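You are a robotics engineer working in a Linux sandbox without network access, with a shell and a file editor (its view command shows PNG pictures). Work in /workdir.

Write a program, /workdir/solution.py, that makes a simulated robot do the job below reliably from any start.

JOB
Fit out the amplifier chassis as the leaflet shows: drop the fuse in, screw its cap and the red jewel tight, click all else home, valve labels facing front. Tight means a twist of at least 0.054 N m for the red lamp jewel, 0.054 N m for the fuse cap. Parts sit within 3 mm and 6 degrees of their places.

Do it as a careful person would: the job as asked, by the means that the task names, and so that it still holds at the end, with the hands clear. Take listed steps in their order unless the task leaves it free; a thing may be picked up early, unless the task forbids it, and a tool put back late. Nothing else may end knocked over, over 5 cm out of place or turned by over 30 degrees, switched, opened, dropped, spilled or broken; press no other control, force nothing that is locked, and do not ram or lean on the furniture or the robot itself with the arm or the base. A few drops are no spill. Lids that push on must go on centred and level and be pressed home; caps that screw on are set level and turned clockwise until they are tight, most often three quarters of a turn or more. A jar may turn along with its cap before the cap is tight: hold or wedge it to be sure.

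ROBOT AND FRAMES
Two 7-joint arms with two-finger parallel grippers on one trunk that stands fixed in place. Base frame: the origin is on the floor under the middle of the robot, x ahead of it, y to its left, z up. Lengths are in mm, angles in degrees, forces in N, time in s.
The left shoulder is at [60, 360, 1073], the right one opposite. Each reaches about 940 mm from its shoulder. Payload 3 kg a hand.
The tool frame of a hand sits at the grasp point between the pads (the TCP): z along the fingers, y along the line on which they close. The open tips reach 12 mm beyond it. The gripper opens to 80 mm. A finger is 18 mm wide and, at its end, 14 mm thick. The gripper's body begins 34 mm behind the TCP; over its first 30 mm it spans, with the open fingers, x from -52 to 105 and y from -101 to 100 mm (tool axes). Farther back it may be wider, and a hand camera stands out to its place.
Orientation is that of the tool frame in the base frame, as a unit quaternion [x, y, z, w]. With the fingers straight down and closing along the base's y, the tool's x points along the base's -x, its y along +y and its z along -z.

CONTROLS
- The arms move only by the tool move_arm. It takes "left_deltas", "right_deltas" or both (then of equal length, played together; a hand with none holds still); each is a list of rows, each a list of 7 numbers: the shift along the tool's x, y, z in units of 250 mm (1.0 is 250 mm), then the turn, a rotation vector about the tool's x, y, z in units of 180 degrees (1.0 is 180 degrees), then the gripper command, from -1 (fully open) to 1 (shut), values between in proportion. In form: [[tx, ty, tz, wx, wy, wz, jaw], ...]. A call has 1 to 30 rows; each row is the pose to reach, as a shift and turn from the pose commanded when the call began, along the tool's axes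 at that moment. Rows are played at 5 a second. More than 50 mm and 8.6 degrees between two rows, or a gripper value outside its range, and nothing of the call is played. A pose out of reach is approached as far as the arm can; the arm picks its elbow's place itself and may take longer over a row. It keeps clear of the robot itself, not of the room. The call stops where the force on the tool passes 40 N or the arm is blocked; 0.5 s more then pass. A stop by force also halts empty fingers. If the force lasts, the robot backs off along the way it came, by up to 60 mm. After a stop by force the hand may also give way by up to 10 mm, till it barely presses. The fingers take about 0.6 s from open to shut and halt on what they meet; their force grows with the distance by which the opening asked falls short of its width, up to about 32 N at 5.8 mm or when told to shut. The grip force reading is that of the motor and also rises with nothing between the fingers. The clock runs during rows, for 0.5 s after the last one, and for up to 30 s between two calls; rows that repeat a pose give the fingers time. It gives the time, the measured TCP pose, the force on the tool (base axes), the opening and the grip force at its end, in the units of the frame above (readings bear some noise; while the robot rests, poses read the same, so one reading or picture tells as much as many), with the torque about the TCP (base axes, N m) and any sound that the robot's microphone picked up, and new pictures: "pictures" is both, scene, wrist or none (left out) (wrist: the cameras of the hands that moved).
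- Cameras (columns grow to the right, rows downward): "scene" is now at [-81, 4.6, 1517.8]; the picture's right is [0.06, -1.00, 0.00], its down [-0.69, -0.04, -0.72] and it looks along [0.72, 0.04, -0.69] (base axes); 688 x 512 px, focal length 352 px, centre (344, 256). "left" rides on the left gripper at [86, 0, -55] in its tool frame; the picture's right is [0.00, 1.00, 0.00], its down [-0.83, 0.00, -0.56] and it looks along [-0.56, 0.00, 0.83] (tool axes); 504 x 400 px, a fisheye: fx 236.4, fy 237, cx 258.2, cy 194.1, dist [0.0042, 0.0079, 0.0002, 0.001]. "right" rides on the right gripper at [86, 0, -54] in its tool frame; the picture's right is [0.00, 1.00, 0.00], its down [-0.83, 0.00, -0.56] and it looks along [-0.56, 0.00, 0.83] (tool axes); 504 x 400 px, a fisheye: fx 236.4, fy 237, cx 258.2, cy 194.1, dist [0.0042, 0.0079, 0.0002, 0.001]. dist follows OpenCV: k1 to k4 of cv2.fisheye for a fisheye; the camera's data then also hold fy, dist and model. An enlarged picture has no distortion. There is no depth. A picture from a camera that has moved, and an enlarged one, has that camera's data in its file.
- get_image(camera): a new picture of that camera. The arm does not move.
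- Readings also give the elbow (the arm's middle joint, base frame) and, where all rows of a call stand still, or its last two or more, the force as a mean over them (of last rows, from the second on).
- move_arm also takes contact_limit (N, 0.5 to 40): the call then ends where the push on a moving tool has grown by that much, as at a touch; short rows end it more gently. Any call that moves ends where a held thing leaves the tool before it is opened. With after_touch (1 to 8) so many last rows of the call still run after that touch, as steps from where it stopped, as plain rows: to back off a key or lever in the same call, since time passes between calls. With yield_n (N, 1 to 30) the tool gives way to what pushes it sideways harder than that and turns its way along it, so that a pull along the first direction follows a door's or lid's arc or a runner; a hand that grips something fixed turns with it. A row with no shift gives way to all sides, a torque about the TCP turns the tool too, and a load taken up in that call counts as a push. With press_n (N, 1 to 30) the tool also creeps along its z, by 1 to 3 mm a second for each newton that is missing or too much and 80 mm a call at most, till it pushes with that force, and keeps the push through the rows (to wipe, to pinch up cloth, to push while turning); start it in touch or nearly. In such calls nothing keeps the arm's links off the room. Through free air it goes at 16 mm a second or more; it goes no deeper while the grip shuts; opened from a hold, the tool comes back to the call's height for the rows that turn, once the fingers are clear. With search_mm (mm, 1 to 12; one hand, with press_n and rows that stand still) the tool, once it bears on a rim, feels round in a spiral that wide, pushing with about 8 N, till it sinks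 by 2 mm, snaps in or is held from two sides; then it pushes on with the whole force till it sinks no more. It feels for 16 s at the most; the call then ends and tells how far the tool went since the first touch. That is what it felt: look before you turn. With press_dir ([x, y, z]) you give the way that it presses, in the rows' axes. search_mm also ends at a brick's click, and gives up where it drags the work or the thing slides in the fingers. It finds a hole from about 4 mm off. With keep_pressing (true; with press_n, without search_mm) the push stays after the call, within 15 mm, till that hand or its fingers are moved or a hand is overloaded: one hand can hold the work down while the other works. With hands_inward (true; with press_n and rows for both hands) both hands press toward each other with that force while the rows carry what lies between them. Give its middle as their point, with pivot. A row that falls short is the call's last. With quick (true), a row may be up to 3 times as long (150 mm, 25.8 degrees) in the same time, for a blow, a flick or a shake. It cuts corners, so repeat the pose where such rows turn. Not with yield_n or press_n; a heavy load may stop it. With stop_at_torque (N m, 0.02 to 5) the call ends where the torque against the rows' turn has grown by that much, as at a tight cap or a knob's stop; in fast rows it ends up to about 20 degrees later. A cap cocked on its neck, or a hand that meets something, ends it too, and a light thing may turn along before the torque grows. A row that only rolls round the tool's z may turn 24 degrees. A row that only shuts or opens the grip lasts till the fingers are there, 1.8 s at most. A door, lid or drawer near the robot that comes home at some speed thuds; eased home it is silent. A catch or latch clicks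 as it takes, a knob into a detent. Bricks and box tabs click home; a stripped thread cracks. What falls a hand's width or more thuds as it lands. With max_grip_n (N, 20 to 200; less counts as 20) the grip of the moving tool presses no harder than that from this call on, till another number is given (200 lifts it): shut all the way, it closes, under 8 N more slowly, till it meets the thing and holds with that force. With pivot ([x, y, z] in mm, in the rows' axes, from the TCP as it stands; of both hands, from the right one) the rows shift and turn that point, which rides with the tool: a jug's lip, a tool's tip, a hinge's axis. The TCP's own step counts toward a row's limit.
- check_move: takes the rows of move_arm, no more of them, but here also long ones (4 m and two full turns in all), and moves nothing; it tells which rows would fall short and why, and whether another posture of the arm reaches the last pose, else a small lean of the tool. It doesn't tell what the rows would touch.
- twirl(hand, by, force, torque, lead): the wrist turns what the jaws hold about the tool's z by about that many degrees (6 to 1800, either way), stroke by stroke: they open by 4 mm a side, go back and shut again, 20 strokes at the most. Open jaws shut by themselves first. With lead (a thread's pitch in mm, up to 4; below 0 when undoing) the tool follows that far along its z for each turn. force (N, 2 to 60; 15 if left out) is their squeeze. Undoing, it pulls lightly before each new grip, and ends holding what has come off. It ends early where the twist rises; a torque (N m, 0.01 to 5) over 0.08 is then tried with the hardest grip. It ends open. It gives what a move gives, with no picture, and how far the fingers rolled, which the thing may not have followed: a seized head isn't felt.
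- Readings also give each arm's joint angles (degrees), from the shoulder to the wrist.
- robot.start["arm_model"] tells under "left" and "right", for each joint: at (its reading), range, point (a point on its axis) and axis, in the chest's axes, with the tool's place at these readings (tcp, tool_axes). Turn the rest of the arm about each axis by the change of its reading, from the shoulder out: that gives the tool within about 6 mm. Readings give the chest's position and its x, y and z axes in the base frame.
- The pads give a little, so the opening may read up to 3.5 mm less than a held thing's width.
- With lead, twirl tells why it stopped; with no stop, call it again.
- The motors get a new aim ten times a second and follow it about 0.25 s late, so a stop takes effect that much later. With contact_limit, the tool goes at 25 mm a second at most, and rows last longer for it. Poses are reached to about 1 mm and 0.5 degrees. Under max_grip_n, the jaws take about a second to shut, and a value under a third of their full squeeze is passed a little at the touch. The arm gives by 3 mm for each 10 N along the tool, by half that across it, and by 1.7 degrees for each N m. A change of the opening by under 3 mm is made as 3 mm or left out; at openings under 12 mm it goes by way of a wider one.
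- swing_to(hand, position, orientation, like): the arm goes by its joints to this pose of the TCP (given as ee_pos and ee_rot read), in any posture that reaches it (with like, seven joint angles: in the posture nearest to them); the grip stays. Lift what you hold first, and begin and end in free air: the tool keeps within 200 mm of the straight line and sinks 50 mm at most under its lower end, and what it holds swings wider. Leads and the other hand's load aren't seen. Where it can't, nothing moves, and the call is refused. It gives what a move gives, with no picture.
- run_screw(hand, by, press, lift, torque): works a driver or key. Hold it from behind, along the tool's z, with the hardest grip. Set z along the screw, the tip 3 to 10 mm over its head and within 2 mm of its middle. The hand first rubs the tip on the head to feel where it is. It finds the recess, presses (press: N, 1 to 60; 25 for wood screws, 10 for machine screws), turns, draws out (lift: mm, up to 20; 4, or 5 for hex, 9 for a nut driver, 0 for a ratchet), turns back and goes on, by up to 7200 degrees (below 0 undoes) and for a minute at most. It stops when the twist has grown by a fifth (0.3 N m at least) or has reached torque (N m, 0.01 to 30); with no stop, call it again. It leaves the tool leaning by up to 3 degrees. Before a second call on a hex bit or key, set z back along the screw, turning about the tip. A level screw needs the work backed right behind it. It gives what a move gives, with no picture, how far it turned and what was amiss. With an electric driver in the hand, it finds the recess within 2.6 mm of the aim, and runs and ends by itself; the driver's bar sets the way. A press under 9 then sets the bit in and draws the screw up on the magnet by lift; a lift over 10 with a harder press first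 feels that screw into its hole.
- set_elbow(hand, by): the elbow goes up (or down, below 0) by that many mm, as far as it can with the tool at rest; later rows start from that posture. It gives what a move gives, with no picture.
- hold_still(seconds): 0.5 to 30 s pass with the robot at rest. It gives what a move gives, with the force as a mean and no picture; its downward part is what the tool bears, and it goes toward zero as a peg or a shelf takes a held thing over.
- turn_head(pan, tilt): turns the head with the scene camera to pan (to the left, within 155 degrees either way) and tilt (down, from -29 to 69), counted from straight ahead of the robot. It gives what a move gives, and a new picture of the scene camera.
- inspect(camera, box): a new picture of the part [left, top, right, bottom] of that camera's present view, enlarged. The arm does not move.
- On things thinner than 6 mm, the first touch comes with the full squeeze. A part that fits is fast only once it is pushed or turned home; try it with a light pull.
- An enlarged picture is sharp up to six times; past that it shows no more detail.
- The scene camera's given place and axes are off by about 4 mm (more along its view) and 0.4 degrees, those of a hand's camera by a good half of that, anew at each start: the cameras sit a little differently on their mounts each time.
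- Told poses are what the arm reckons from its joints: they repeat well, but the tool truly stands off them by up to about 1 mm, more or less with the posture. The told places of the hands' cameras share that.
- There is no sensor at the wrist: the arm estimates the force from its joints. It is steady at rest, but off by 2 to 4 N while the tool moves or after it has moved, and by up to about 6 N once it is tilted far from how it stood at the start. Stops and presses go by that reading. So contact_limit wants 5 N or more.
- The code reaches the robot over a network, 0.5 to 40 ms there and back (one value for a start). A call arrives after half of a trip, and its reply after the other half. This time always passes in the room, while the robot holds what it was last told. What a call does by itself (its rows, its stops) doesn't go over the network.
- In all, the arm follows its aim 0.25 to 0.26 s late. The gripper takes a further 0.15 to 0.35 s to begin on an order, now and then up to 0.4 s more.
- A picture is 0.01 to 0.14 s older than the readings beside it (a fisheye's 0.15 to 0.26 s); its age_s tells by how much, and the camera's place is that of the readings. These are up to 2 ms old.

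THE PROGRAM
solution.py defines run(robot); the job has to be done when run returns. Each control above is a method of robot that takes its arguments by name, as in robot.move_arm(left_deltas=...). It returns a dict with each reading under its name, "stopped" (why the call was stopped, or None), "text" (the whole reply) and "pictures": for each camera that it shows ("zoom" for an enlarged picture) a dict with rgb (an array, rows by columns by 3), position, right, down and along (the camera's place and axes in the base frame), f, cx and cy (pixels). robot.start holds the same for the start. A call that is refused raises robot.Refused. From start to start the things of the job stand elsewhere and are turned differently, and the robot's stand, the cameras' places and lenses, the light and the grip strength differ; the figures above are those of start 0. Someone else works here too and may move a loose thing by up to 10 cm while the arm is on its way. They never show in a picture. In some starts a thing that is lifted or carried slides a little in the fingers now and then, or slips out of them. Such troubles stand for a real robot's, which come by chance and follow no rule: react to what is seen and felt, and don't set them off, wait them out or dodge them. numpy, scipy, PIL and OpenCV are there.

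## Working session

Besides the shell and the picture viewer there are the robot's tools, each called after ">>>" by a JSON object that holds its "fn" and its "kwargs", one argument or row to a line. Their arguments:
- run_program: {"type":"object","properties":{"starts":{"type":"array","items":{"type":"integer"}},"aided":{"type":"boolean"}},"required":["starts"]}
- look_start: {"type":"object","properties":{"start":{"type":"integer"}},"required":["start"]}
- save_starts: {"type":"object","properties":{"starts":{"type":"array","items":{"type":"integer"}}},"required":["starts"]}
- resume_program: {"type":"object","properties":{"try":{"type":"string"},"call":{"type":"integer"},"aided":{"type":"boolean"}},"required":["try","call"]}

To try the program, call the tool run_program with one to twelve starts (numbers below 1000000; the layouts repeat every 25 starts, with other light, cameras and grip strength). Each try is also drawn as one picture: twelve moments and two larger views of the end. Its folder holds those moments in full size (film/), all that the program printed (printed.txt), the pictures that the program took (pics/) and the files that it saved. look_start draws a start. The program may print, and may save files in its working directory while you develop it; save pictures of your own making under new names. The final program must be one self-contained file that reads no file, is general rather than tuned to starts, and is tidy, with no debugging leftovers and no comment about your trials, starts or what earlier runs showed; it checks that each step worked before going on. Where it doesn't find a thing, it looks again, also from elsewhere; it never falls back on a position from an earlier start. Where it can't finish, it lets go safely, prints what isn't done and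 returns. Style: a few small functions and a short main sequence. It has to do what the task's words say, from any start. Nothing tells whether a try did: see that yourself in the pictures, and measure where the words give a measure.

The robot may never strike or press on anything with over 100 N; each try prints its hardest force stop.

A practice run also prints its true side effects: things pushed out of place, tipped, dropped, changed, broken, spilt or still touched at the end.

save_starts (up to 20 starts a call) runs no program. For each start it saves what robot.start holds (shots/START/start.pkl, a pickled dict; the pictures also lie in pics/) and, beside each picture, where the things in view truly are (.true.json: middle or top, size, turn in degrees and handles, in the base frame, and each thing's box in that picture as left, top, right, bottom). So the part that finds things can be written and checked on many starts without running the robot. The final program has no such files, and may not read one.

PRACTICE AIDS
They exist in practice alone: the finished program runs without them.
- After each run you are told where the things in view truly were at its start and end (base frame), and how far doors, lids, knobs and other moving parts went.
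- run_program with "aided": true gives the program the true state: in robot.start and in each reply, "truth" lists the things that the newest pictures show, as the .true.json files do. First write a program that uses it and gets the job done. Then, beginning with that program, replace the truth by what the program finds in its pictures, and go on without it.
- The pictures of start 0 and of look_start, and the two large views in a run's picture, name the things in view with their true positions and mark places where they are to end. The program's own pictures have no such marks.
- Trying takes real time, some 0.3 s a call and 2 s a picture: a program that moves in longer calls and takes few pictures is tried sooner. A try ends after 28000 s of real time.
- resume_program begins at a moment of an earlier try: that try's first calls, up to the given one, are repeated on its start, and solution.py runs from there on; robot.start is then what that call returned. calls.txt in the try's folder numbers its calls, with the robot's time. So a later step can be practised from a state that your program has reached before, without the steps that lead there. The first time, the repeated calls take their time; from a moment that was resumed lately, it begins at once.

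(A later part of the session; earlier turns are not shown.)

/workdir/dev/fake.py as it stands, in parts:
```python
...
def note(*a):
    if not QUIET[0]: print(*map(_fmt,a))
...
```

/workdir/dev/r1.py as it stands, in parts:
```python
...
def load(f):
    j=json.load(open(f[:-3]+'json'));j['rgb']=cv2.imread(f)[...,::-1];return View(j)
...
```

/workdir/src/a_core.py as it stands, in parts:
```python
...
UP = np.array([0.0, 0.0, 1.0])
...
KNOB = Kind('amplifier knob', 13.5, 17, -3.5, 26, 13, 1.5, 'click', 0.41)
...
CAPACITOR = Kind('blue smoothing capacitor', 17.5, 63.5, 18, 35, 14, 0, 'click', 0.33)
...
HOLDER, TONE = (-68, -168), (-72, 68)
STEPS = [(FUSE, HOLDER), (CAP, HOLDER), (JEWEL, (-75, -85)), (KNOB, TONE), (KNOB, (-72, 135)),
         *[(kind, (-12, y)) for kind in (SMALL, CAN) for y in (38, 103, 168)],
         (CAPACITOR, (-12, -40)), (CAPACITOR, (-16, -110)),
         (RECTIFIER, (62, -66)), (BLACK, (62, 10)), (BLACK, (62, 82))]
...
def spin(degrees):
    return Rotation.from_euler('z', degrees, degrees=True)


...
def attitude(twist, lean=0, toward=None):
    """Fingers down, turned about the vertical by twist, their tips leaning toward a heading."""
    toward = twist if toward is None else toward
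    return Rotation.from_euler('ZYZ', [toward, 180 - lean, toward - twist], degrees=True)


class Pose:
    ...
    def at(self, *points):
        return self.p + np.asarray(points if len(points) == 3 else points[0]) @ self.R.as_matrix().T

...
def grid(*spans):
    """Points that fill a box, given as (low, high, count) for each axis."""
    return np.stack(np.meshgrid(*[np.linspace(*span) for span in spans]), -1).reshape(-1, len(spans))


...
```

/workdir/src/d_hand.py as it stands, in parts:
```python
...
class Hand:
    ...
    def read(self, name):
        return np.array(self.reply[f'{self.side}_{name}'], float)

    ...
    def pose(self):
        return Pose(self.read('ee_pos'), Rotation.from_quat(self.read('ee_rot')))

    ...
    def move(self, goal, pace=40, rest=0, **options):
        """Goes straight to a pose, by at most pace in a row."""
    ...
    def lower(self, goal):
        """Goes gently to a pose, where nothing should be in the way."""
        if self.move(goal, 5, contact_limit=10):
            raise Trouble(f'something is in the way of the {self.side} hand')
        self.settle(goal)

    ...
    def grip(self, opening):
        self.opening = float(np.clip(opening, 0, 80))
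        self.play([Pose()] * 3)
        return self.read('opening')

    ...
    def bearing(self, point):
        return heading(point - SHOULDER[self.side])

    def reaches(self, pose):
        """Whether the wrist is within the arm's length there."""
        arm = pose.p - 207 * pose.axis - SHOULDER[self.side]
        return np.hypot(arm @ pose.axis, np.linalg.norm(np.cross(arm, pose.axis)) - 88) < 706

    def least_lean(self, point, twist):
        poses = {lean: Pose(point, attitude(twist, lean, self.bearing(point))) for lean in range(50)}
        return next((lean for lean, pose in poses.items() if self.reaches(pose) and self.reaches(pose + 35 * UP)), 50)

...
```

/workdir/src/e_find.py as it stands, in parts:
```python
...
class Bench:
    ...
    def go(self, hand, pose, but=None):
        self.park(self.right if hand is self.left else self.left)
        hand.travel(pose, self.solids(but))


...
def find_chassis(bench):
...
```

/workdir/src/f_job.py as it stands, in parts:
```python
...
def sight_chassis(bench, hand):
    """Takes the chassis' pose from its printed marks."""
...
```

```bash
cd /workdir && cat src/b_view.py dev/tail.py dev/push2.py dev/only_back.py dev/build.sh; cat notes.txt | head -100
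```

```text
# ---------------------------------------------------------------- seeing

class View:
    def __init__(self, picture, place=None, fix=None):
        self.rgb = picture['rgb'].astype(np.float32)
        self.f, self.centre = picture['f'], np.array([picture['cx'], picture['cy']])
        self.dist = picture.get('dist')
        axes = np.array([picture[k] for k in ('right', 'down', 'along')]).T
        self.told = Pose(picture['position'] if place is None else place, Rotation.from_matrix(axes))
        self.pose = self.told * fix if fix else self.told
        self.blurs, self.spreads = {}, {}

    def pixels(self, points, pose=None):
        pose = pose or self.pose
        d = (np.asarray(points) - pose.p) @ pose.R.as_matrix()
        if self.dist is None:
            return self.centre + self.f * d[..., :2] / np.maximum(d[..., 2:], 1e-3)
        r = np.linalg.norm(d[..., :2], axis=-1, keepdims=True) + 1e-9
        return self.centre + self.f * np.arctan2(r, d[..., 2:]) * d[..., :2] / r

    @cached_property
    def edges(self):
        """Edge strength as a vector whose angle is twice that of the edge's normal."""
        smooth = cv2.GaussianBlur(np.log(self.rgb + 25), (0, 0), 1.1)
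        slope = cv2.Sobel(smooth, -1, 1, 0) + 1j * cv2.Sobel(smooth, -1, 0, 1)
        around = cv2.GaussianBlur((abs(slope) ** 2).sum(2), (0, 0), 3)
        strength = (slope ** 2).sum(2) / (around + 0.03) / 3
        return np.float32(np.dstack([strength.real, strength.imag]))

    def blurred(self, sigma):
        sigma = 2 ** (round(np.log2(max(sigma, 0.5)) * 2) / 2)
        if sigma not in self.blurs:
            self.blurs[sigma] = cv2.GaussianBlur(self.edges, (0, 0), sigma) * float(np.hypot(1, sigma / 1.3))
        return self.blurs[sigma]

    def scale(self, point):
        return self.f / np.linalg.norm(point - self.pose.p)

    def paints(self, reach):
        """How much black, red and blue there is within some pixels, from 0 to 1."""
        size = 2 * int(reach) + 1
        if size not in self.spreads:
            red, green, blue = cv2.split(np.log(cv2.GaussianBlur(self.rgb, (0, 0), 0.8) + 10))
            cast = np.clip(np.median(red - green), 0.22, 0.4)
            amounts = np.dstack([(4.7 - red) / 0.3, (red - green) / cast - 1.4, (blue - red) / 0.2]) * [1, 2, 1]
            self.spreads[size] = cv2.dilate(np.clip(amounts, 0, 1), np.ones((size, size)))
        return self.spreads[size]

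    def plan(self, centre, half, scale):
        steps = np.arange(-half, half, 1 / scale)
        corners = np.array([(-1, -1, 0), (1, -1, 0), (1, 1, 0), (-1, 1, 0)]) * 10.0
        warp = cv2.getPerspectiveTransform(np.float32((corners[:, :2] + half) * scale),
                                           np.float32(self.pixels(centre + corners)))
        return cv2.warpPerspective(self.rgb, warp, (len(steps),) * 2, flags=cv2.INTER_LINEAR | cv2.WARP_INVERSE_MAP,
                                   borderMode=cv2.BORDER_REPLICATE)


def sample(image, pixels):
    return cv2.remap(image, np.float32(pixels), None, cv2.INTER_LINEAR)


def spots(value, reach, least, areas, scale):
    size = int(reach * scale) | 1
    rise = cv2.morphologyEx(cv2.GaussianBlur(value, (0, 0), 0.3 * scale), cv2.MORPH_TOPHAT, np.ones((size, size)))
    peak = cv2.dilate(rise, np.ones((size, size)))
    mask = (rise > peak / 2) & (peak > least)
    _, _, stats, centres = cv2.connectedComponentsWithStats(mask.astype(np.uint8))
    w, h, area = (stats[:, 2:] / [scale, scale, scale ** 2]).T
    return centres[(area > areas[0]) & (area < areas[1]) & (np.maximum(w / h, h / w) < 1.5)] / scale


def find_marks(view, guess, half=330, scale=3):
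    plan = view.plan(guess.p, half, scale)
    red, green = plan[..., 0], plan[..., 1]
    origin = guess.p[:2] - half
    seen = [origin + spots((red - green) / (red + green + 20), 12, 0.15, (17, 42), scale),
            origin + spots(np.log(plan.mean(2) + 10), 5, 0.35, (1.5, 9), scale)]
    seen = [s @ [1, 1j] for s in seen]
    model = MARKS[:, :2] @ [1, 1j]

    def match(shift, turn, within):
        pairs = []
        for k, m in enumerate(shift + turn * model):
            near = seen[k >= len(TRIANGLES)]
            if len(near) and abs(near - m).min() < within:
                pairs.append((k, near[abs(near - m).argmin()]))
        return pairs

    facing = np.exp(1j * np.radians(heading(guess.R.apply([1, 0, 0]))))
    tries = [(complex(*guess.p[:2]), facing)]
    for a in seen[0]:
        for b in seen[0]:
            for i in range(len(TRIANGLES)):
                for j in range(i):
                    turn = (a - b) / (model[i] - model[j])
                    if abs(abs(turn) - 1) < 0.04 and abs(np.angle(turn / facing)) < 0.7:
                        turn /= abs(turn)
                        tries.append(((a + b - turn * (model[i] + model[j])) / 2, turn))
    pairs = max((match(*t, 2.5) for t in tries), key=lambda pairs: sum(4 if k < 6 else 1 for k, _ in pairs))
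    for within in (2.0, 1.2, None):
        if sum(4 if k < 6 else 1 for k, _ in pairs) < 12:
            return None
        index, points = map(np.array, zip(*pairs))
        turn = np.exp(1j * np.angle(np.vdot(model[index] - model[index].mean(), points - points.mean())))
        shift = points.mean() - turn * model[index].mean()
        if within:
            pairs = match(shift, turn, within)
    pose = Pose([shift.real, shift.imag, PLATE], spin(np.angle(turn, deg=True)))
    return pose, MARKS[index], view.pixels(np.c_[points.real, points.imag, np.full(len(points), PLATE)])


import pickle as _pk, time as _time
_LOG = []; _KEPT = []; TRUTH = [[]]
_out = open('notes.txt', 'w')
def _fmt(a):
    if isinstance(a, np.ndarray): return '[' + ' '.join(f'{v:.1f}'.rstrip('0').rstrip('.') for v in a.ravel()) + ']'
    if isinstance(a, (float, np.floating)): return f'{a:.2f}'
    if isinstance(a, Pose): return _fmt(a.p) + _fmt(a.R.as_euler('ZYZ', degrees=True))
    if isinstance(a, (tuple, list)): return '(' + ' '.join(map(_fmt, a)) + ')'
    return str(a)
_calls = [0]
def note(*a):
    _out.write(f'#{_calls[0]} ' + ' '.join(map(_fmt, a)) + '\n'); _out.flush()
def _m(p): return (p.p, p.R.as_quat())
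def keep(view, role, hand=None, part=None, **more):
    name = f'k{_calls[0]:04d}_{role}.png'
    cv2.imwrite(name, view.rgb[..., ::-1].astype(np.uint8))
    _KEPT.append(dict(file=name, n=_calls[0], role=role, f=view.f, centre=view.centre, cam=_m(view.pose), side=hand and hand.side, tool=hand and _m(hand.pose),
                      opening=hand and hand.read('opening'), kind=part and part.kind.name, guess=part and _m(part.pose), truth=TRUTH[0], **more))
    _pk.dump(_KEPT, open('kept.pkl', 'wb'))
class _Spy:
    def __init__(s, robot): s._r = robot; s.start = robot.start; s.Refused = robot.Refused
    def __getattr__(s, name):
        f = getattr(s._r, name)
        def call(**kw):
            r = f(**kw); _calls[0] += 1
            extra = [l for l in r['text'].split('\n') if not l.startswith(('left_', 'right_', 'chest', 'head', 'time_s', 'left joints', 'right joints', 'stops so far', 'taken')) and 'times; it has' not in l and 'changed by as much' not in l]
            if extra and name != 'check_move': note('   >', name, ' | '.join(extra).replace('; the commanded pose is now the measured one', '')[:300])
            if r.get('pictures'): TRUTH[0] = list(r.get('truth') or [])
            _LOG.append((_calls[0], name, {k: v for k, v in kw.items() if 'deltas' not in k}, {k: v for k, v in r.items() if k not in ('pictures', 'text', 'truth')}))
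            return r
        return call
def error(part):
    c = [t for t in TRUTH[0] if t['name'] == part.kind.name]
    if not c: return None
    t = min(c, key=lambda t: np.linalg.norm(t['centre'] - part.middle))
    d = part.middle - t['centre']
    return None if np.linalg.norm(d) > 25 else ('err', d, t['tilt'], (part.pose.yaw - t['yaw'] - 90) * part.kind.valve)
_look = Head.look
def _kept_look(self, point, *a):
    v = _look(self, point, *a); keep(v, 'cell', centre3=point, size=a); return v
Head.look = _kept_look
_run = run
def run(robot):
    import warnings; warnings.simplefilter('ignore')
    t = _time.time()
    try: (globals().get('dev_run') or _run)(_Spy(robot))
    except Exception:
        import traceback; note(traceback.format_exc()); print('CRASH', traceback.format_exc()[-200:])
    finally: note('real time', _time.time() - t, 'cpu', _time.process_time()); _pk.dump(_LOG, open('log.pkl', 'wb'))

def dev_run(robot):
    bench = Bench(robot); hand = bench.left
    bench.chassis = find_chassis(bench); bench.fitted = list(STEPS)
    sight_chassis(bench, hand)
    for k in range(14):
        y = 197 if bench.chassis.yaw > 0 else -199
        pace = (2, 4)[k // 2 % 2]
        point = bench.chassis.at(-105, y, -12)
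        poses = [Pose(point, attitude(bench.chassis.yaw - 90, lean, bench.chassis.yaw)) * Pose([0, 40, -12]) for lean in range(18, 60, 2)]
        touch = next(p for p in poses if hand.reaches(p + [35, 0, 30]))
        hand.opening = 80
        bench.go(hand, touch + [-12, 0, 0])
        stopped = hand.move(touch + [32, 0, 3], pace, contact_limit=38)
        note('TRY', y, pace, touch.axis, stopped, hand.pose.p - touch.p, hand.read('wrist_force'), hand.read('opening'))
        with suppress(Trouble):
            hand.move(hand.pose + [-20, 0, 0], 5)
        hand.move(hand.pose + 50 * UP)
        sight_chassis(bench, hand)
        note('     chassis', bench.chassis.p, bench.chassis.yaw)

def dev_run(robot):
    bench = Bench(robot)
    bench.chassis = find_chassis(bench)
    bench.home = Pose([921.6, 175.2, PLATE], spin(-.4))
    bench.fitted = list(STEPS)
    push_back(bench)
    free_hands(bench)
#!/bin/bash
cd /workdir
cat src/a_core.py src/b_view.py src/c_shapes.py src/c_fit.py src/d_hand.py src/e_find.py src/f_job.py dev/tail.py $1 > solution.py
python3 -m pyflakes solution.py 2>/dev/null; python3 -c "import solution"
```

```bash
cd /workdir && cat > dev/push3.py <<'EOF'

def dev_run(robot):
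    bench = Bench(robot); hand = bench.left
    bench.chassis = find_chassis(bench); bench.fitted = list(STEPS)
    sight_chassis(bench, hand)
    variants = [('shut', 0, 0, 25), ('open16', 16, 0, 25), ('tw30', 0, 30, 25), ('back', 40, -90, 40)]
    for k in range(20):
        if bench.chassis.p[0] > 905: break
        y = 185 if bench.chassis.yaw > -0.7 else -118
        name, opening, twist, lean = variants[k // 2 % 4]
        point = bench.chassis.at(-105, y, -38)
        yaw = bench.chassis.yaw
        for lean in range(lean, 70, 2):
            R = attitude(yaw + twist, lean, yaw)
            tips = R.apply(grid((-9, 9, 2), (-opening / 2 - 14, opening / 2 + 14, 2), (12, 12, 1)))
            lead = tips[np.argsort(-(tips @ spin(yaw).apply([1, 0, 0])))[:1]].mean(0)
            touch = Pose(point - lead * [1, 0, 1], R)
            if hand.reaches(touch + [35, 0, 60]) and hand.reaches(touch + [35, 0, 0]): break
        hand.opening = opening
        bench.go(hand, touch + [-14, 0, 0])
        hand.move(touch + [-2, 0, -2], 5)
        stopped = hand.move(touch + [32, 0, 32], 2.2, contact_limit=35)
        note('TRY', name, y, lean, stopped, hand.pose.p - touch.p, hand.read('wrist_force'), hand.read('opening'))
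        with suppress(Trouble):
            hand.move(hand.pose + [-12, 0, 0], 1.5)
        with suppress(Trouble):
            hand.move(hand.pose + [-12, 0, 0], 5)
        hand.move(hand.pose + 50 * UP)
        sight_chassis(bench, hand)
        note('     chassis', bench.chassis.p, bench.chassis.yaw)
EOF
dev/build.sh dev/push3.py
```

```text
(no output)
```

>>> {"fn": "resume_program", "kwargs": {
  "try": "022_start5",
  "call": 809,
  "aided": true
}}

```text
start 5: the program ran to its end; ended at 1390 s after 85 calls; force stops 5, the hardest at 366 N; side effects: kit chassis was pushed out of place; picture: runs/031_start5/film.png
truly, at the start (base frame, mm): small valve middle [728.0, 590.0, 776.0], turned -92.0 degrees; small valve middle [726.0, 528.0, 776.0], turned -92.0 degrees; small valve middle [724.0, 466.0, 776.0], turned -92.0 degrees; black based valve middle [813.0, 587.0, 802.0], turned -92.0 degrees; black based valve middle [811.0, 525.0, 802.0], turned -92.0 degrees; rectifier valve middle [809.0, 463.0, 808.0], turned -92.0 degrees; screening can middle [776.0, -125.0, 776.0], turned -91.0 degrees; screening can middle [775.0, -189.0, 776.0], turned -91.0 degrees; screening can middle [773.0, -253.0, 776.0], turned -91.0 degrees; blue smoothing capacitor middle [842.0, -150.0, 777.0], turned -91.0 degrees; blue smoothing capacitor middle [841.0, -230.0, 777.0], turned -91.0 degrees; amplifier knob middle [683.0, -119.0, 754.0], turned -91.0 degrees; amplifier knob middle [727.0, -166.0, 754.0], turned -91.0 degrees; red lamp jewel middle [679.0, -191.0, 758.0], turned -91.0 degrees; fuse cap middle [726.0, -218.0, 758.0], turned -91.0 degrees; chassis parts tray middle [767.0, -189.0, 749.0], turned -91.0 degrees
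truly, at the end (base frame, mm): small valve middle [808.0, 279.0, 824.0], turned -92.0 degrees; black based valve middle [881.0, 255.0, 850.0], turned -91.0 degrees; black based valve middle [878.0, 183.0, 850.0], turned -95.0 degrees; rectifier valve middle [874.0, 107.0, 857.0], turned -90.0 degrees; screening can middle [805.0, 214.0, 827.0], turned -126.0 degrees; screening can middle [808.0, 279.0, 827.0], turned -94.0 degrees; screening can middle [810.0, 344.0, 827.0], turned -94.0 degrees; blue smoothing capacitor middle [801.0, 137.0, 827.0], turned -94.0 degrees; blue smoothing capacitor middle [794.0, 67.0, 827.0], turned -94.0 degrees; amplifier knob middle [746.0, 247.0, 806.0], turned -94.0 degrees; amplifier knob middle [749.0, 314.0, 806.0], turned -62.0 degrees; red lamp jewel middle [736.0, 94.0, 810.0], turned -94.0 degrees; fuse cap middle [740.0, 11.0, 819.0], turned -93.0 degrees; amplifier chassis middle [815.0, 176.0, 803.0], turned -92.0 degrees; chassis parts tray middle [767.0, -189.0, 749.0], turned -91.0 degrees; right lead tray middle [881.0, 144.0, 541.0], turned 89.0 degrees
CRASH e Trouble(stopped)
<run_path>.Trouble: stopped in row 3 (left hand): the force on the tool passed its limit at 128 N (the readings are from after the stop); the commanded pose is now the measured one
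```

```bash
cd /workdir && cut -c1-220 runs/031_start5/notes.txt | grep -v "^ " | head -60; tail -15 runs/031_start5/notes.txt | cut -c1-200
```

```text
#6 scene chassis 0.57 [743.2 166.8 795.5] 0.80 [742.3 170.5 795.5]
#16    > move_arm stopped in row 23 (left hand): the force on the tool passed its limit at 150 N (the readings are from after the stop)
#16 TRY shut 185 25 True [25 1.2 31.4] [-2.5 1.4 -1.8] [0.9]
#23      chassis [754.1 180.3 795.5] -3.31
#29 TRY shut -118 25 False [23.1 -4.5 31.9] [-22.9 -4.5 0.4] [0]
#35      chassis [771.5 178.9 795.5] 0.76
#41 TRY open16 185 25 False [25.1 0.1 30.2] [-18.8 0.2 -2.1] [15.8]
#47      chassis [787.1 179.4 795.5] -3.52
#53 TRY open16 -118 25 False [22.3 -1.9 28.5] [-23.9 -2.2 -0.8] [15.8]
#54    > move_arm stopped in row 4 (left hand): the force on the tool passed its limit at 366 N (the readings are from after the stop)
#60      chassis [805.3 178.1 795.5] 0.52
#64    > move_arm stopped in row 11 (left hand): the force on the tool passed its limit at 40 N (the readings are from after the stop)
#64 TRY tw30 185 25 True [4.5 1.9 6.6] [-10.9 -0.3 11.2] [0]
#71      chassis [808.8 179.1 795.5] -0.54
#76    > move_arm stopped in row 15 (left hand): the force on the tool passed its limit at 40 N (the readings are from after the stop)
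#76 TRY tw30 185 25 True [12.6 0.1 15.9] [-0.8 -1.4 1] [0]
#83      chassis [816.8 181.4 795.5] -2.87
#85    > move_arm stopped in row 3 (left hand): the force on the tool passed its limit at 128 N (the readings are from after the stop)
#85 Traceback (most recent call last):
<run_path>.Trouble: stopped in row 3 (left hand): the force on the tool passed its limit at 128 N (the readings are from after the stop); the commanded pose is now the measured one

#85 real time 160.37 cpu 4.42
    hand.travel(pose, self.solids(but))
    ~~~~~~~~~~~^^^^^^^^^^^^^^^^^^^^^^^^
  File "solution.py", line 549, in travel
    self.settle(goal)
    ~~~~~~~~~~~^^^^^^
  File "solution.py", line 507, in settle
    self.move(goal, pace, rest=2)
    ~~~~~~~~~^^^^^^^^^^^^^^^^^^^^
  File "solution.py", line 500, in move
    touched = self.play([way.share(s) for s in shares + [1] * (rest * last)], **options)
  File "solution.py", line 489, in play
    raise Trouble(stopped)
<run_path>.Trouble: stopped in row 3 (left hand): the force on the tool passed its limit at 128 N (the readings are from after the stop); the commanded pose is now the measured one

#85 real time 160.37 cpu 4.42
```

View /workdir/runs/031_start5/film.png

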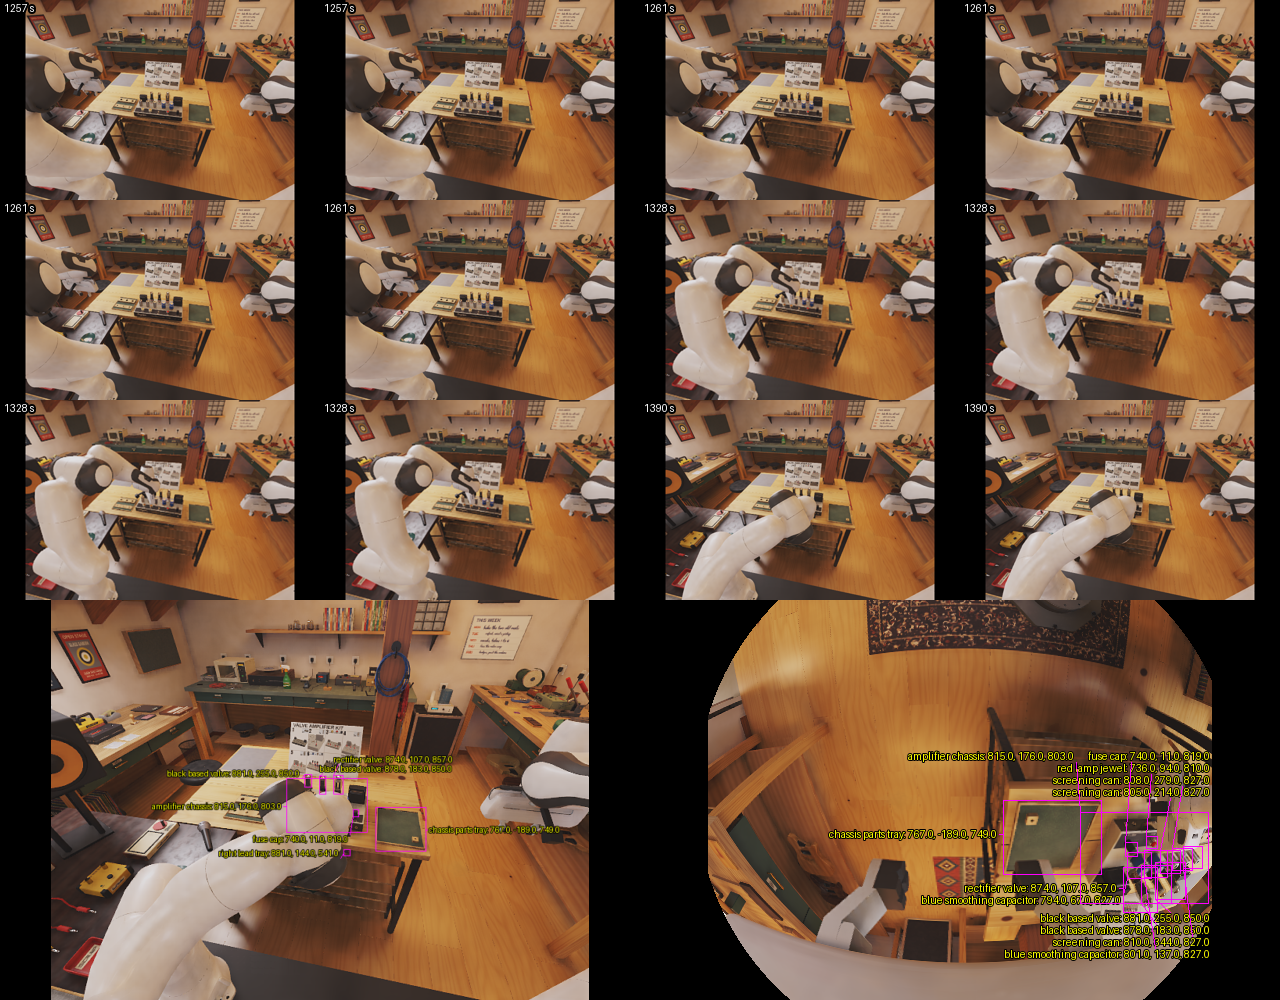

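```bash
cd /workdir && cut -c1-200 runs/030_start5/notes.txt | sed 's/(the readings are from after the stop)//; s/move_arm stopped//' | head -60; grep -h "pulled\|force on the tool passed" runs/022_start*/notes.txt | cut -c1-150 | head -70
```

```text
#6 scene chassis 0.57 [743.2 166.8 795.5] 0.80 [742.3 170.5 795.5]
#13    >  in row 13 (left hand): the force on the tool passed its limit at 40 N 
#13 TRY 197 2 [0.3 0 -1] True [2.9 0.9 0.8] [-0.8 -1.3 0] [80]
#20      chassis [741 180.2 795.5] 0.28
#25    >  in row 17 (left hand): the force on the tool passed its limit at 40 N 
#25 TRY 197 2 [0.3 0 -1] True [8.9 1 0.2] [-0.6 0 -1.4] [80]
#32      chassis [746.6 181 795.5] -1.31
#36    >  in row 10 (left hand): the force on the tool passed its limit at 48 N 
#36 TRY -199 4 [0.3 -0 -1] True [10.4 -5.3 0.9] [-3.7 0.5 2.2] [80]
#44      chassis [751.4 179.9 795.5] 0.22
#49    >  in row 8 (left hand): the force on the tool passed its limit at 40 N 
#49 TRY 197 4 [0.3 0 -1] True [3.2 -0.2 -1.9] [-1.2 -2.1 2.8] [80]
#56      chassis [753.9 180.2 795.5] -0.54
#61    >  in row 22 (left hand): the force on the tool passed its limit at 40 N 
#61 TRY -199 2 [0.3 -0 -1] True [20.6 -4.6 3.5] [-1.6 0.9 2.2] [80]
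#69      chassis [764.2 179.4 795.5] 2.40
#74    >  in row 17 (left hand): the force on the tool passed its limit at 40 N 
#74 TRY 197 2 [0.3 0 -1] True [10.1 0.8 1.9] [0.2 0.3 0.2] [80]
#80      chassis [770.3 179.9 795.5] 0.67
#84    >  in row 9 (left hand): the force on the tool passed its limit at 40 N 
#84 TRY 197 4 [0.3 0 -1] True [6.3 1.2 -0.2] [-1.1 -0.9 -0.1] [80]
#90      chassis [774.2 180.3 795.5] -0.54
#96    >  in row 10 (left hand): the force on the tool passed its limit at 41 N 
#96 TRY -199 4 [0.3 -0 -1] True [8.9 -4.4 -0.5] [-1.5 0.2 -0.5] [80]
#104      chassis [778.2 179.2 795.5] 0.68
#109    >  in row 16 (left hand): the force on the tool passed its limit at 40 N 
#109 TRY 197 2 [0.3 0 -1] True [6.6 1 1.3] [-0.1 -1.1 1.6] [80]
#116      chassis [782.3 180 795.5] -0.53
#122 TRY -199 2 [0.3 -0 -1] False [22.2 -5.5 3.9] [-23.6 -2.7 6.2] [80]
#130      chassis [793.3 178.9 795.5] 2.58
#134 TRY 197 4 [0.3 0 -1] True [1.9 0.1 -0.1] [-0.2 -0.7 1.9] [80]
#141      chassis [795.8 179.6 795.5] 1.79
#146    >  in row 10 (left hand): the force on the tool passed its limit at 51 N 
#146 TRY 197 4 [0.3 0 -1] True [9.4 1.2 0.3] [1.2 -1 0.7] [80]
#153      chassis [801.4 179.9 795.5] 0.14
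#158    >  in row 18 (left hand): the force on the tool passed its limit at 40 N 
#158 TRY 197 2 [0.3 0 -1] True [10.3 1.8 -0.4] [-2.6 -0.4 -0.2] [80]
#163      chassis [807.2 180.6 795.5] -1.63
#169 TRY -199 2 [0.3 -0 -1] False [22.3 -5.4 4.6] [-23.1 -2.4 6] [80]
#177      chassis [818.2 179.5 795.5] 1.54
#177 real time 248.68 cpu 8.07
#23 pulled (-72 68) 40.34 [20.4 -4.5 -0.4]
#53 pulled (-72 68) 29.39 [20.3 -2 -1.1]
#80 pulled (-72 68) 25.28 [19.3 -0.9 -0.6]
#108 pulled (-72 68) 21.99 [21.2 -3.7 -0.2]
#769    > move_arm stopped in row 6 (left hand): the force on the tool passed its limit at 40 N (the readings are from after the stop)
#773    > move_arm stopped in row 9 (left hand): the force on the tool passed its limit at 40 N (the readings are from after the stop)
#777    > move_arm stopped in row 3 (left hand): the force on the tool passed its limit at 40 N (the readings are from after the stop)
#778    > move_arm stopped in row 1 (left hand): the force on the tool passed its limit at 40 N (the readings are from after the stop)
#778 TROUBLE stopped in row 1 (left hand): the force on the tool passed its limit at 40 N (the readings are from after the stop); the commanded pose i
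#802    > move_arm stopped in row 10 (left hand): the force on the tool passed its limit at 41 N (the readings are from after the stop)
#806    > move_arm stopped in row 7 (left hand): the force on the tool passed its limit at 48 N (the readings are from after the stop)
#808    > move_arm stopped in row 3 (left hand): the force on the tool passed its limit at 50 N (the readings are from after the stop)
#808 TROUBLE stopped in row 3 (left hand): the force on the tool passed its limit at 50 N (the readings are from after the stop); the commanded pose i
#825    > move_arm stopped in row 11 (left hand): the force on the tool passed its limit at 40 N (the readings are from after the stop)
#829    > move_arm stopped in row 8 (left hand): the force on the tool passed its limit at 40 N (the readings are from after the stop)
#833    > move_arm stopped in row 7 (left hand): the force on the tool passed its limit at 46 N (the readings are from after the stop)
#835    > move_arm stopped in row 2 (left hand): the force on the tool passed its limit at 40 N (the readings are from after the stop)
#835 TROUBLE stopped in row 2 (left hand): the force on the tool passed its limit at 40 N (the readings are from after the stop); the commanded pose i
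#22 pulled (-72 68) 39.70 [20.5 -4 -0.4]
#52 pulled (-72 68) 26.24 [19.7 -4.5 -3.1]
#81 pulled (-68 -168) 31.99 [18.3 10 -1.1]
#96 pulled (-72 68) 44.61 [19.7 -4.7 -3.1]
#124 pulled (-68 -168) 34.47 [18.6 11.6 -2.1]
#140 pulled (-72 68) 30.78 [20.4 -1.9 -2.9]
#845    > move_arm heard: snap | stopped in row 6 (left hand): the force on the tool passed its limit at 40 N (the readings are from after the stop)
#914    > move_arm stopped in row 14 (left hand): the force on the tool passed its limit at 40 N (the readings are from after the stop)
#918    > move_arm stopped in row 13 (left hand): the force on the tool passed its limit at 40 N (the readings are from after the stop)
#922    > move_arm stopped in row 4 (left hand): the force on the tool passed its limit at 40 N (the readings are from after the stop)
#923    > move_arm stopped in row 1 (left hand): the force on the tool passed its limit at 95 N (the readings are from after the stop)
#923 TROUBLE stopped in row 1 (left hand): the force on the tool passed its limit at 95 N (the readings are from after the stop); the commanded pose i
#948    > move_arm stopped in row 7 (left hand): the force on the tool passed its limit at 48 N (the readings are from after the stop)
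#952    > move_arm stopped in row 10 (left hand): the force on the tool passed its limit at 42 N (the readings are from after the stop)
#956    > move_arm stopped in row 3 (left hand): the force on the tool passed its limit at 44 N (the readings are from after the stop)
#957    > move_arm stopped in row 1 (left hand): the force on the tool passed its limit at 55 N (the readings are from after the stop)
#957 TROUBLE stopped in row 1 (left hand): the force on the tool passed its limit at 55 N (the readings are from after the stop); the commanded pose i
#26 pulled (-72 68) 41.30 [21.3 -4.8 -2.2]
#65 pulled (-72 68) 35.00 [21.2 -6.4 -3.3]
#95 pulled (-72 68) 25.70 [20 -2.9 -1.8]
#111    > move_arm stopped in row 10 (left hand): the force on the tool passed its limit at 40 N (the readings are from after the stop)
#126 pulled (-72 68) 21.21 [20.1 -4.8 -0.9]
#733    > move_arm stopped in row 8 (left hand): the force on the tool passed its limit at 43 N (the readings are from after the stop)
#737    > move_arm stopped in row 9 (left hand): the force on the tool passed its limit at 41 N (the readings are from after the stop)
#742    > move_arm stopped in row 1 (left hand): the force on the tool passed its limit at 43 N (the readings are from after the stop)
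#742 TROUBLE stopped in row 1 (left hand): the force on the tool passed its limit at 43 N (the readings are from after the stop); the commanded pose i
#760    > move_arm stopped in row 9 (left hand): the force on the tool passed its limit at 40 N (the readings are from after the stop)
#770    > move_arm stopped in row 3 (left hand): the force on the tool passed its limit at 42 N (the readings are from after the stop)
#770 TROUBLE stopped in row 3 (left hand): the force on the tool passed its limit at 42 N (the readings are from after the stop); the commanded pose i
#789    > move_arm stopped in row 10 (left hand): the force on the tool passed its limit at 43 N (the readings are from after the stop)
#799    > move_arm stopped in row 2 (left hand): the force on the tool passed its limit at 40 N (the readings are from after the stop)
#799 TROUBLE stopped in row 2 (left hand): the force on the tool passed its limit at 40 N (the readings are from after the stop); the commanded pose i
#25 pulled (-72 68) 36.82 [19.3 -2.9 -1.5]
#54 pulled (-72 68) 31.31 [18.8 -2.6 -3.1]
#694    > move_arm stopped in row 9 (left hand): the force on the tool passed its limit at 41 N (the readings are from after the stop)
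#698    > move_arm stopped in row 9 (left hand): the force on the tool passed its limit at 42 N (the readings are from after the stop)
#706    > move_arm stopped in row 10 (left hand): the force on the tool passed its limit at 124 N (the readings are from after the stop)
#710    > move_arm stopped in row 3 (left hand): the force on the tool passed its limit at 47 N (the readings are from after the stop)
#26 pulled (-72 68) 44.00 [24 -6.4 0.3]
#41 pulled (-68 -168) 45 [18.9 10.3 -0.4]
#55 pulled (-72 68) 38.21 [22 -2.3 -0.2]
#70 pulled (-68 -168) 45 [20.1 9 -0.2]
#84 pulled (-72 68) 39.11 [21.8 -2.4 -2.3]
#110 pulled (-72 68) 36.09 [20.3 -2.2 -3.4]
#422    > move_arm heard: snap | stopped in row 4 (left hand): the force on the tool passed its limit at 40 N (the readings are from after the stop)
#749    > move_arm heard: snap | stopped in row 6 (left hand): the force on the tool passed its limit at 40 N (the readings are from after the stop)
#818    > move_arm stopped in row 8 (left hand): the force on the tool passed its limit at 44 N (the readings are from after the stop)
#822    > move_arm stopped in row 10 (left hand): the force on the tool passed its limit at 40 N (the readings are from after the stop)
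#827    > move_arm stopped in row 1 (left hand): the force on the tool passed its limit at 40 N (the readings are from after the stop)
#827 TROUBLE stopped in row 1 (left hand): the force on the tool passed its limit at 40 N (the readings are from after the stop); the commanded pose i
#853    > move_arm stopped in row 4 (left hand): the force on the tool passed its limit at 40 N (the readings are from after the stop)
#857    > move_arm stopped in row 9 (left hand): the force on the tool passed its limit at 165 N (the readings are from after the stop)
```

```bash
cd /workdir && cat > dev/push4.py <<'EOF'

def dev_run(robot):
    bench = Bench(robot); hand = bench.left
    bench.chassis = find_chassis(bench); bench.fitted = list(STEPS)
    sight_chassis(bench, hand)
    variants = [('l60', 0, 60, 2.2), ('l70', 0, 68, 2.2), ('l60o', 16, 60, 2.2), ('l70f', 0, 68, 4)]
    for k in range(24):
        if bench.chassis.p[0] > 930: break
        y = 185 if bench.chassis.yaw > -0.7 else -118
        name, opening, lean, pace = variants[k // 2 % 4]
        yaw = bench.chassis.yaw
        touch = Pose(bench.chassis.at(-120, y, -13), attitude(yaw - 180, lean, yaw))
        hand.opening = opening
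        bench.go(hand, Pose(touch.p + [-40, 0, 150], attitude(-120, 30, 0)))
        bench.go(hand, touch + [-14, 0, 0])
        hand.move(touch + [-2, 0, 0], 5)
        stopped = hand.move(touch + [24, 0, 0], pace, contact_limit=38)
        note('TRY', name, y, lean, stopped, hand.pose.p - touch.p, hand.read('wrist_force'), hand.read('opening'), hand.read('joint angles'))
        with suppress(Trouble):
            hand.move(hand.pose + [-12, 0, 0], 1.5)
        with suppress(Trouble):
            hand.move(hand.pose + [-12, 0, 0], 5)
        hand.move(hand.pose + 50 * UP)
        sight_chassis(bench, hand)
        note('     chassis', bench.chassis.p, bench.chassis.yaw)
EOF
dev/build.sh dev/push4.py
```

```text
(no output)
```

>>> {"fn": "resume_program", "kwargs": {
  "try": "022_start5",
  "call": 809,
  "aided": true
}}

```text
start 5: the program ran to its end; ended at 1278 s after 15 calls; force stops 0; side effects: kit chassis was pushed out of place; picture: runs/032_start5/film.png
truly, at the start (base frame, mm): small valve middle [728.0, 590.0, 776.0], turned -92.0 degrees; small valve middle [726.0, 528.0, 776.0], turned -92.0 degrees; small valve middle [724.0, 466.0, 776.0], turned -92.0 degrees; black based valve middle [813.0, 587.0, 802.0], turned -92.0 degrees; black based valve middle [811.0, 525.0, 802.0], turned -92.0 degrees; rectifier valve middle [809.0, 463.0, 808.0], turned -92.0 degrees; screening can middle [776.0, -125.0, 776.0], turned -91.0 degrees; screening can middle [775.0, -189.0, 776.0], turned -91.0 degrees; screening can middle [773.0, -253.0, 776.0], turned -91.0 degrees; blue smoothing capacitor middle [842.0, -150.0, 777.0], turned -91.0 degrees; blue smoothing capacitor middle [841.0, -230.0, 777.0], turned -91.0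 degrees; amplifier knob middle [683.0, -119.0, 754.0], turned -91.0 degrees; amplifier knob middle [727.0, -166.0, 754.0], turned -91.0 degrees; red lamp jewel middle [679.0, -191.0, 758.0], turned -91.0 degrees; fuse cap middle [726.0, -218.0, 758.0], turned -91.0 degrees; chassis parts tray middle [767.0, -189.0, 749.0], turned -91.0 degrees
truly, at the end (base frame, mm): small valve middle [723.0, 277.0, 824.0], turned -88.0 degrees; black based valve middle [798.0, 258.0, 850.0], turned -88.0 degrees; black based valve middle [799.0, 186.0, 850.0], turned -92.0 degrees; rectifier valve middle [802.0, 110.0, 857.0], turned -86.0 degrees; screening can middle [724.0, 213.0, 827.0], turned -123.0 degrees; screening can middle [723.0, 277.0, 827.0], turned -90.0 degrees; screening can middle [722.0, 342.0, 827.0], turned -90.0 degrees; blue smoothing capacitor middle [726.0, 135.0, 827.0], turned -90.0 degrees; blue smoothing capacitor middle [724.0, 65.0, 827.0], turned -90.0 degrees; amplifier knob middle [664.0, 241.0, 806.0], turned -90.0 degrees; amplifier knob middle [662.0, 308.0, 806.0], turned -58.0 degrees; red lamp jewel middle [664.0, 88.0, 810.0], turned -90.0 degrees; fuse cap middle [673.0, 5.0, 819.0], turned -89.0 degrees; amplifier chassis middle [737.0, 175.0, 803.0], turned -89.0 degrees; valve stand middle [771.0, 526.0, 751.0], turned -92.0 degrees; hand microphone middle [534.0, 619.0, 774.0], turned 94.0 degrees
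CRASH ttle(goal)
    ~~~~~~~~~~~^^^^^^
  File "solution.py", line 512, in settle
    raise Trouble(f'the {self.side} hand falls short of its goal')
<run_path>.Trouble: the left hand falls short of its goal
```

```bash
cd /workdir && cut -c1-220 runs/032_start5/notes.txt | sed 's/(the readings are from after the stop)//; s/move_arm stopped//' | head -80
```

```text
#6 scene chassis 0.56 [743.2 166.8 795.5] 0.80 [742.3 170.1 795.5]
#13    > move_arm left hand out of reach, approached as far as the arm can: row 8 (row 8: joint 5 at its end (1 is at the shoulder); short by 12.0 mm and 5.0 degrees)
#14    > move_arm left hand out of reach, approached as far as the arm can: row 1 (row 1: joint 5 at its end (1 is at the shoulder); short by 14.0 mm and 6.0 degrees)
#15    > move_arm left hand out of reach, approached as far as the arm can: row 1 (row 1: joint 5 at its end (1 is at the shoulder); short by 14.0 mm and 6.0 degrees)
#15 Traceback (most recent call last):
  File "solution.py", line 1159, in run
    try: (globals().get('dev_run') or _run)(_Spy(robot))
         ~~~~~~~~~~~~~~~~~~~~~~~~~~~~~~~~~~^^^^^^^^^^^^^
  File "solution.py", line 1177, in dev_run
    bench.go(hand, touch + [-14, 0, 0])
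    ~~~~~~~~^^^^^^^^^^^^^^^^^^^^^^^^^^^
  File "solution.py", line 633, in go
    hand.travel(pose, self.solids(but))
    ~~~~~~~~~~~^^^^^^^^^^^^^^^^^^^^^^^^
  File "solution.py", line 549, in travel
    self.settle(goal)
    ~~~~~~~~~~~^^^^^^
  File "solution.py", line 512, in settle
    raise Trouble(f'the {self.side} hand falls short of its goal')
<run_path>.Trouble: the left hand falls short of its goal

#15 real time 18.28 cpu 2.39
```

```bash
cd /workdir && python3 -c "
import pickle,numpy as np
s=pickle.load(open('shots/5/start.pkl','rb'))
m=s['arm_model']['left']
for k,v in m.items(): print(k,v)
L=pickle.load(open('runs/032_start5/log.pkl','rb'))
for n,name,kw,r in L[5:]:
    if 'left_joint angles' in r: print(n,name,r['left_ee_pos'],r['left_joint angles'],r['left_elbow'])
L=pickle.load(open('runs/031_start5/log.pkl','rb'))
for n,name,kw,r in L[10:20]+L[50:56]:
    if 'left_joint angles' in r: print(n,name,r['left_ee_pos'],r['left_joint angles'],r['left_wrist_force'])
"
```

```text
at [9.38, 1.15, 5.24, 116.48, -0.11, 62.33, 14.68]
range [[-164.0, 164.0], [-99.0, 99.0], [-164.0, 164.0], [6.0, 174.0], [-164.0, 164.0], [-33.0, 179.0], [-209.0, 119.0]]
point [[60.0, 360.0, 0.0], [60.0, 360.0, 0.0], [66.2, 359.0, 315.9], [146.0, 338.1, 314.3], [512.2, 242.4, 209.3], [512.2, 242.4, 209.3], [597.4, 220.1, 102.4]]
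axis [[0.0, 0.0, -1.0], [0.163, 0.9866, 0.0], [-0.0197, 0.0033, -0.9998], [0.2525, 0.9676, -0.0018], [-0.8571, 0.2245, 0.4637], [0.2533, 0.9674, -0.0001], [-0.0007, 0.0003, 1.0]]
slides [False, False, False, False, False, False, False]
tcp [597.5, 220.0, 2.4]
tool_axes [[-1.0, -0.0001, -0.0007], [-0.0001, 1.0, -0.0003], [0.0007, -0.0003, -1.0]]
7 move_arm [543.9, 394.3, 995.5] [-8.3, -4.9, 4.3, 136.3, 0.1, 48.6, -37.0] [115.0, 361.9, 1395.1]
8 move_arm [623.7, 225.8, 926.5] [1.3, 16.4, 12.4, 120.3, -5.0, 43.7, -42.8] [226.0, 339.1, 1353.0]
9 move_arm [622.1, 225.9, 925.4] [1.2, 16.2, 12.5, 120.7, -5.1, 43.5, -43.2] [224.8, 338.9, 1354.0]
10 move_arm [622.2, 224.9, 925.1] [1.3, 16.3, 12.5, 120.6, -5.1, 43.5, -43.1] [225.9, 338.1, 1353.8]
12 move_arm [575.8, 363.4, 932.9] [-15.0, 3.9, 9.2, 150.7, -26.6, -4.9, -98.7] [163.1, 373.9, 1383.1]
13 move_arm [597.0, 362.7, 810.6] [-74.5, 56.8, 62.0, 138.3, -164.0, 44.0, -53.8] [205.8, 616.0, 1214.0]
14 move_arm [597.1, 363.2, 810.4] [-78.9, 64.2, 64.2, 138.8, -163.4, 46.1, -62.4] [191.1, 640.0, 1178.0]
15 move_arm [598.2, 363.2, 810.6] [-79.2, 64.9, 64.4, 138.8, -163.2, 46.4, -63.7] [188.9, 642.0, 1174.8]
12 move_arm [603.8, 363.6, 823.8] [-0.5, 24.3, 2.2, 141.8, 9.7, -11.3, -7.8] [0.8, -1.6, 0.3]
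13 move_arm [603.4, 362.9, 764.8] [-3.1, 34.7, 4.4, 138.3, 8.1, -18.2, -7.3] [1.0, -1.4, -0.4]
14 move_arm [604.2, 363.9, 764.5] [-2.1, 34.7, 3.5, 138.1, 8.6, -18.0, -7.6] [0.4, -1.3, 0.7]
15 move_arm [615.1, 363.8, 762.4] [-1.7, 35.8, 3.1, 135.8, 8.7, -16.7, -7.6] [-1.7, -0.6, 0.3]
16 move_arm [642.8, 364.9, 796.0] [-0.9, 32.0, 2.0, 132.6, 8.9, -8.8, -7.8] [-2.5, 1.4, -1.8]
17 move_arm [632.0, 364.0, 794.7] [-1.0, 31.3, 2.3, 134.6, 9.0, -10.3, -7.7] [2.5, -0.5, -1.2]
18 move_arm [619.5, 364.5, 794.5] [-1.6, 30.4, 2.9, 137.0, 8.8, -11.7, -7.7] [2.3, -1.7, -0.1]
19 move_arm [619.5, 364.6, 843.9] [0.4, 22.0, 0.9, 139.4, 9.3, -5.7, -7.5] [1.9, -1.1, -0.4]
20 move_arm [617.5, 238.9, 926.3] [-0.9, 15.2, 13.4, 122.1, -4.6, 43.3, -44.6] [0.6, -1.1, 0.7]
51 move_arm [648.6, 68.1, 763.8] [43.2, 45.0, -17.6, 114.7, -12.5, -0.8, 41.7] [0.4, -1.5, 1.1]
52 move_arm [661.4, 68.0, 763.0] [41.0, 45.9, -15.9, 111.8, -12.3, 1.4, 40.8] [-0.4, -0.4, 0.2]
53 move_arm [685.5, 66.1, 793.1] [36.8, 43.7, -12.5, 107.8, -11.9, 8.2, 37.6] [-23.9, -2.2, -0.8]
54 move_arm [688.1, 65.7, 803.9] [38.2, 42.7, -14.0, 108.1, -12.2, 8.3, 38.4] [-5.4, -2.3, 9.0]
55 move_arm [677.2, 65.9, 803.5] [39.6, 41.7, -15.0, 110.5, -12.5, 7.1, 39.4] [1.4, -1.2, 0.2]
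56 move_arm [677.0, 66.1, 853.3] [39.6, 35.0, -14.9, 112.6, -12.6, 11.7, 38.0] [1.2, -0.6, -0.7]
```

```bash
cd /workdir && cat > dev/push5.py <<'EOF'

def shove(bench, kind, place, height, stroke, lift, pace):
    hand, post = bench.left, bench.chassis.at(*place, height)
    lean = hand.least_lean(post + [max(stroke, 0), 0, 0], hand.bearing(post))
    grasp = Pose(post, attitude(hand.bearing(post), lean))
    hand.opening = kind.width + 14
    bench.go(hand, grasp + 45 * UP)
    hand.lower(grasp)
    width = hand.grip(0)
    hand.snapped = False
    stopped = None
    try:
        s = np.sign(stroke)
        stopped = hand.move(hand.pose + [s * 7, 0, lift], pace, contact_limit=39)
        if not stopped: stopped = hand.move(hand.pose + [stroke + s * 6, 0, 2 * lift], pace, rest=2, contact_limit=39)
    except Trouble as t: note('trouble', t)
    note('TRY', kind.name, place, stroke, lean, lift, pace, stopped, hand.pose.p - grasp.p, hand.read('wrist_force'), hand.read('wrist_torque'), width, hand.read('opening'))
    with suppress(Trouble):
        hand.move(hand.pose + hand.read('wrist_force') * 0.2)
    hand.grip(kind.width + 14)
    hand.move(hand.pose + 50 * UP)
    sight_chassis(bench, hand)
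    note('     chassis', bench.chassis.p, bench.chassis.yaw, [(t['name'][:9], t['centre'][2], t['tilt'], t['yaw']) for t in TRUTH[0] if 'knob' in t['name'] or 'capac' in t['name']])

def dev_run(robot):
    bench = Bench(robot); hand = bench.left
    bench.chassis = find_chassis(bench); bench.fitted = list(STEPS)
    sight_chassis(bench, hand)
    for k in range(12):
        if bench.chassis.p[0] > 900: break
        if bench.chassis.yaw > -1.5: shove(bench, KNOB, TONE, 18, 30, (0, 1.5)[k // 2 % 2], 2.5)
        else: shove(bench, CAPACITOR, (-16, -110), 42, 30, (0, 1.5)[k // 2 % 2], 2.5)
EOF
dev/build.sh dev/push5.py
```

```text
(no output)
```

>>> {"fn": "resume_program", "kwargs": {
  "try": "022_start5",
  "call": 809,
  "aided": true
}}

```text
start 5: the program ran to its end; ended at 1298 s after 31 calls; force stops 1, the hardest at 40 N; side effects: kit chassis was pushed out of place; kit capacitor is still touched; picture: runs/033_start5/film.png
truly, at the start (base frame, mm): small valve middle [728.0, 590.0, 776.0], turned -92.0 degrees; small valve middle [726.0, 528.0, 776.0], turned -92.0 degrees; small valve middle [724.0, 466.0, 776.0], turned -92.0 degrees; black based valve middle [813.0, 587.0, 802.0], turned -92.0 degrees; black based valve middle [811.0, 525.0, 802.0], turned -92.0 degrees; rectifier valve middle [809.0, 463.0, 808.0], turned -92.0 degrees; screening can middle [776.0, -125.0, 776.0], turned -91.0 degrees; screening can middle [775.0, -189.0, 776.0], turned -91.0 degrees; screening can middle [773.0, -253.0, 776.0], turned -91.0 degrees; blue smoothing capacitor middle [842.0, -150.0, 777.0], turned -91.0 degrees; blue smoothing capacitor middle [841.0, -230.0, 777.0], turned -91.0 degrees; amplifier knob middle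 [683.0, -119.0, 754.0], turned -91.0 degrees; amplifier knob middle [727.0, -166.0, 754.0], turned -91.0 degrees; red lamp jewel middle [679.0, -191.0, 758.0], turned -91.0 degrees; fuse cap middle [726.0, -218.0, 758.0], turned -91.0 degrees; chassis parts tray middle [767.0, -189.0, 749.0], turned -91.0 degrees
truly, at the end (base frame, mm): black based valve middle [823.0, 255.0, 850.0], turned -92.0 degrees; black based valve middle [819.0, 183.0, 850.0], turned -96.0 degrees; rectifier valve middle [815.0, 107.0, 857.0], turned -90.0 degrees; screening can middle [747.0, 215.0, 827.0], turned -127.0 degrees; screening can middle [750.0, 280.0, 827.0], turned -94.0 degrees; screening can middle [754.0, 345.0, 827.0], turned -95.0 degrees; blue smoothing capacitor middle [742.0, 137.0, 827.0], turned -94.0 degrees; blue smoothing capacitor middle [734.0, 68.0, 827.0], turned -94.0 degrees; amplifier knob middle [688.0, 248.0, 806.0], turned -84.0 degrees; amplifier knob middle [692.0, 315.0, 806.0], turned -63.0 degrees; red lamp jewel middle [677.0, 96.0, 810.0], turned -95.0 degrees; fuse cap middle [679.0, 13.0, 819.0], turned -94.0 degrees; amplifier chassis middle [756.0, 176.0, 803.0], turned -93.0 degrees; chassis parts tray middle [767.0, -189.0, 749.0], turned -91.0 degrees; right lead tray middle [881.0, 144.0, 541.0], turned 89.0 degrees
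CRASH rasp)
    ~~~~~~~~~~^^^^^^^
  File "solution.py", line 517, in lower
    raise Trouble(f'something is in the way of the {self.side} hand')
<run_path>.Trouble: something is in the way of the left hand
```

```bash
cd /workdir && cut -c1-260 runs/033_start5/notes.txt | sed 's/(the readings are from after the stop)//; s/move_arm stopped//' | head -80
```

```text
#6 scene chassis 0.57 [743.2 166.8 795.5] 0.80 [742.3 170.5 795.5]
#21    >  in row 12 (left hand): the force on the tool passed its limit at 40 N 
#21 TRY amplifier knob (-72 68) 30 0 0 2.50 True [24.9 0.7 -0.3] [13.2 -1.9 0.2] [0.1 -0.1 -0] [25.7] [25.4]
#28      chassis [758.3 181.9 795.5] -3.64 ((blue smoo 827.00 0 -94.00) (blue smoo 827.00 0 -94.00) (amplifier 806.00 0 -84.00) (amplifier 806.00 0 -63.00))
#31 Traceback (most recent call last):
  File "solution.py", line 1159, in run
    try: (globals().get('dev_run') or _run)(_Spy(robot))
         ~~~~~~~~~~~~~~~~~~~~~~~~~~~~~~~~~~^^^^^^^^^^^^^
  File "solution.py", line 1194, in dev_run
    else: shove(bench, CAPACITOR, (-16, -110), 42, 30, (0, 1.5)[k // 2 % 2], 2.5)
          ~~~~~^^^^^^^^^^^^^^^^^^^^^^^^^^^^^^^^^^^^^^^^^^^^^^^^^^^^^^^^^^^^^^^^^^
  File "solution.py", line 1170, in shove
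    hand.lower(grasp)
    ~~~~~~~~~~^^^^^^^
  File "solution.py", line 517, in lower
    raise Trouble(f'something is in the way of the {self.side} hand')
<run_path>.Trouble: something is in the way of the left hand

#31 real time 55.37 cpu 2.79
```

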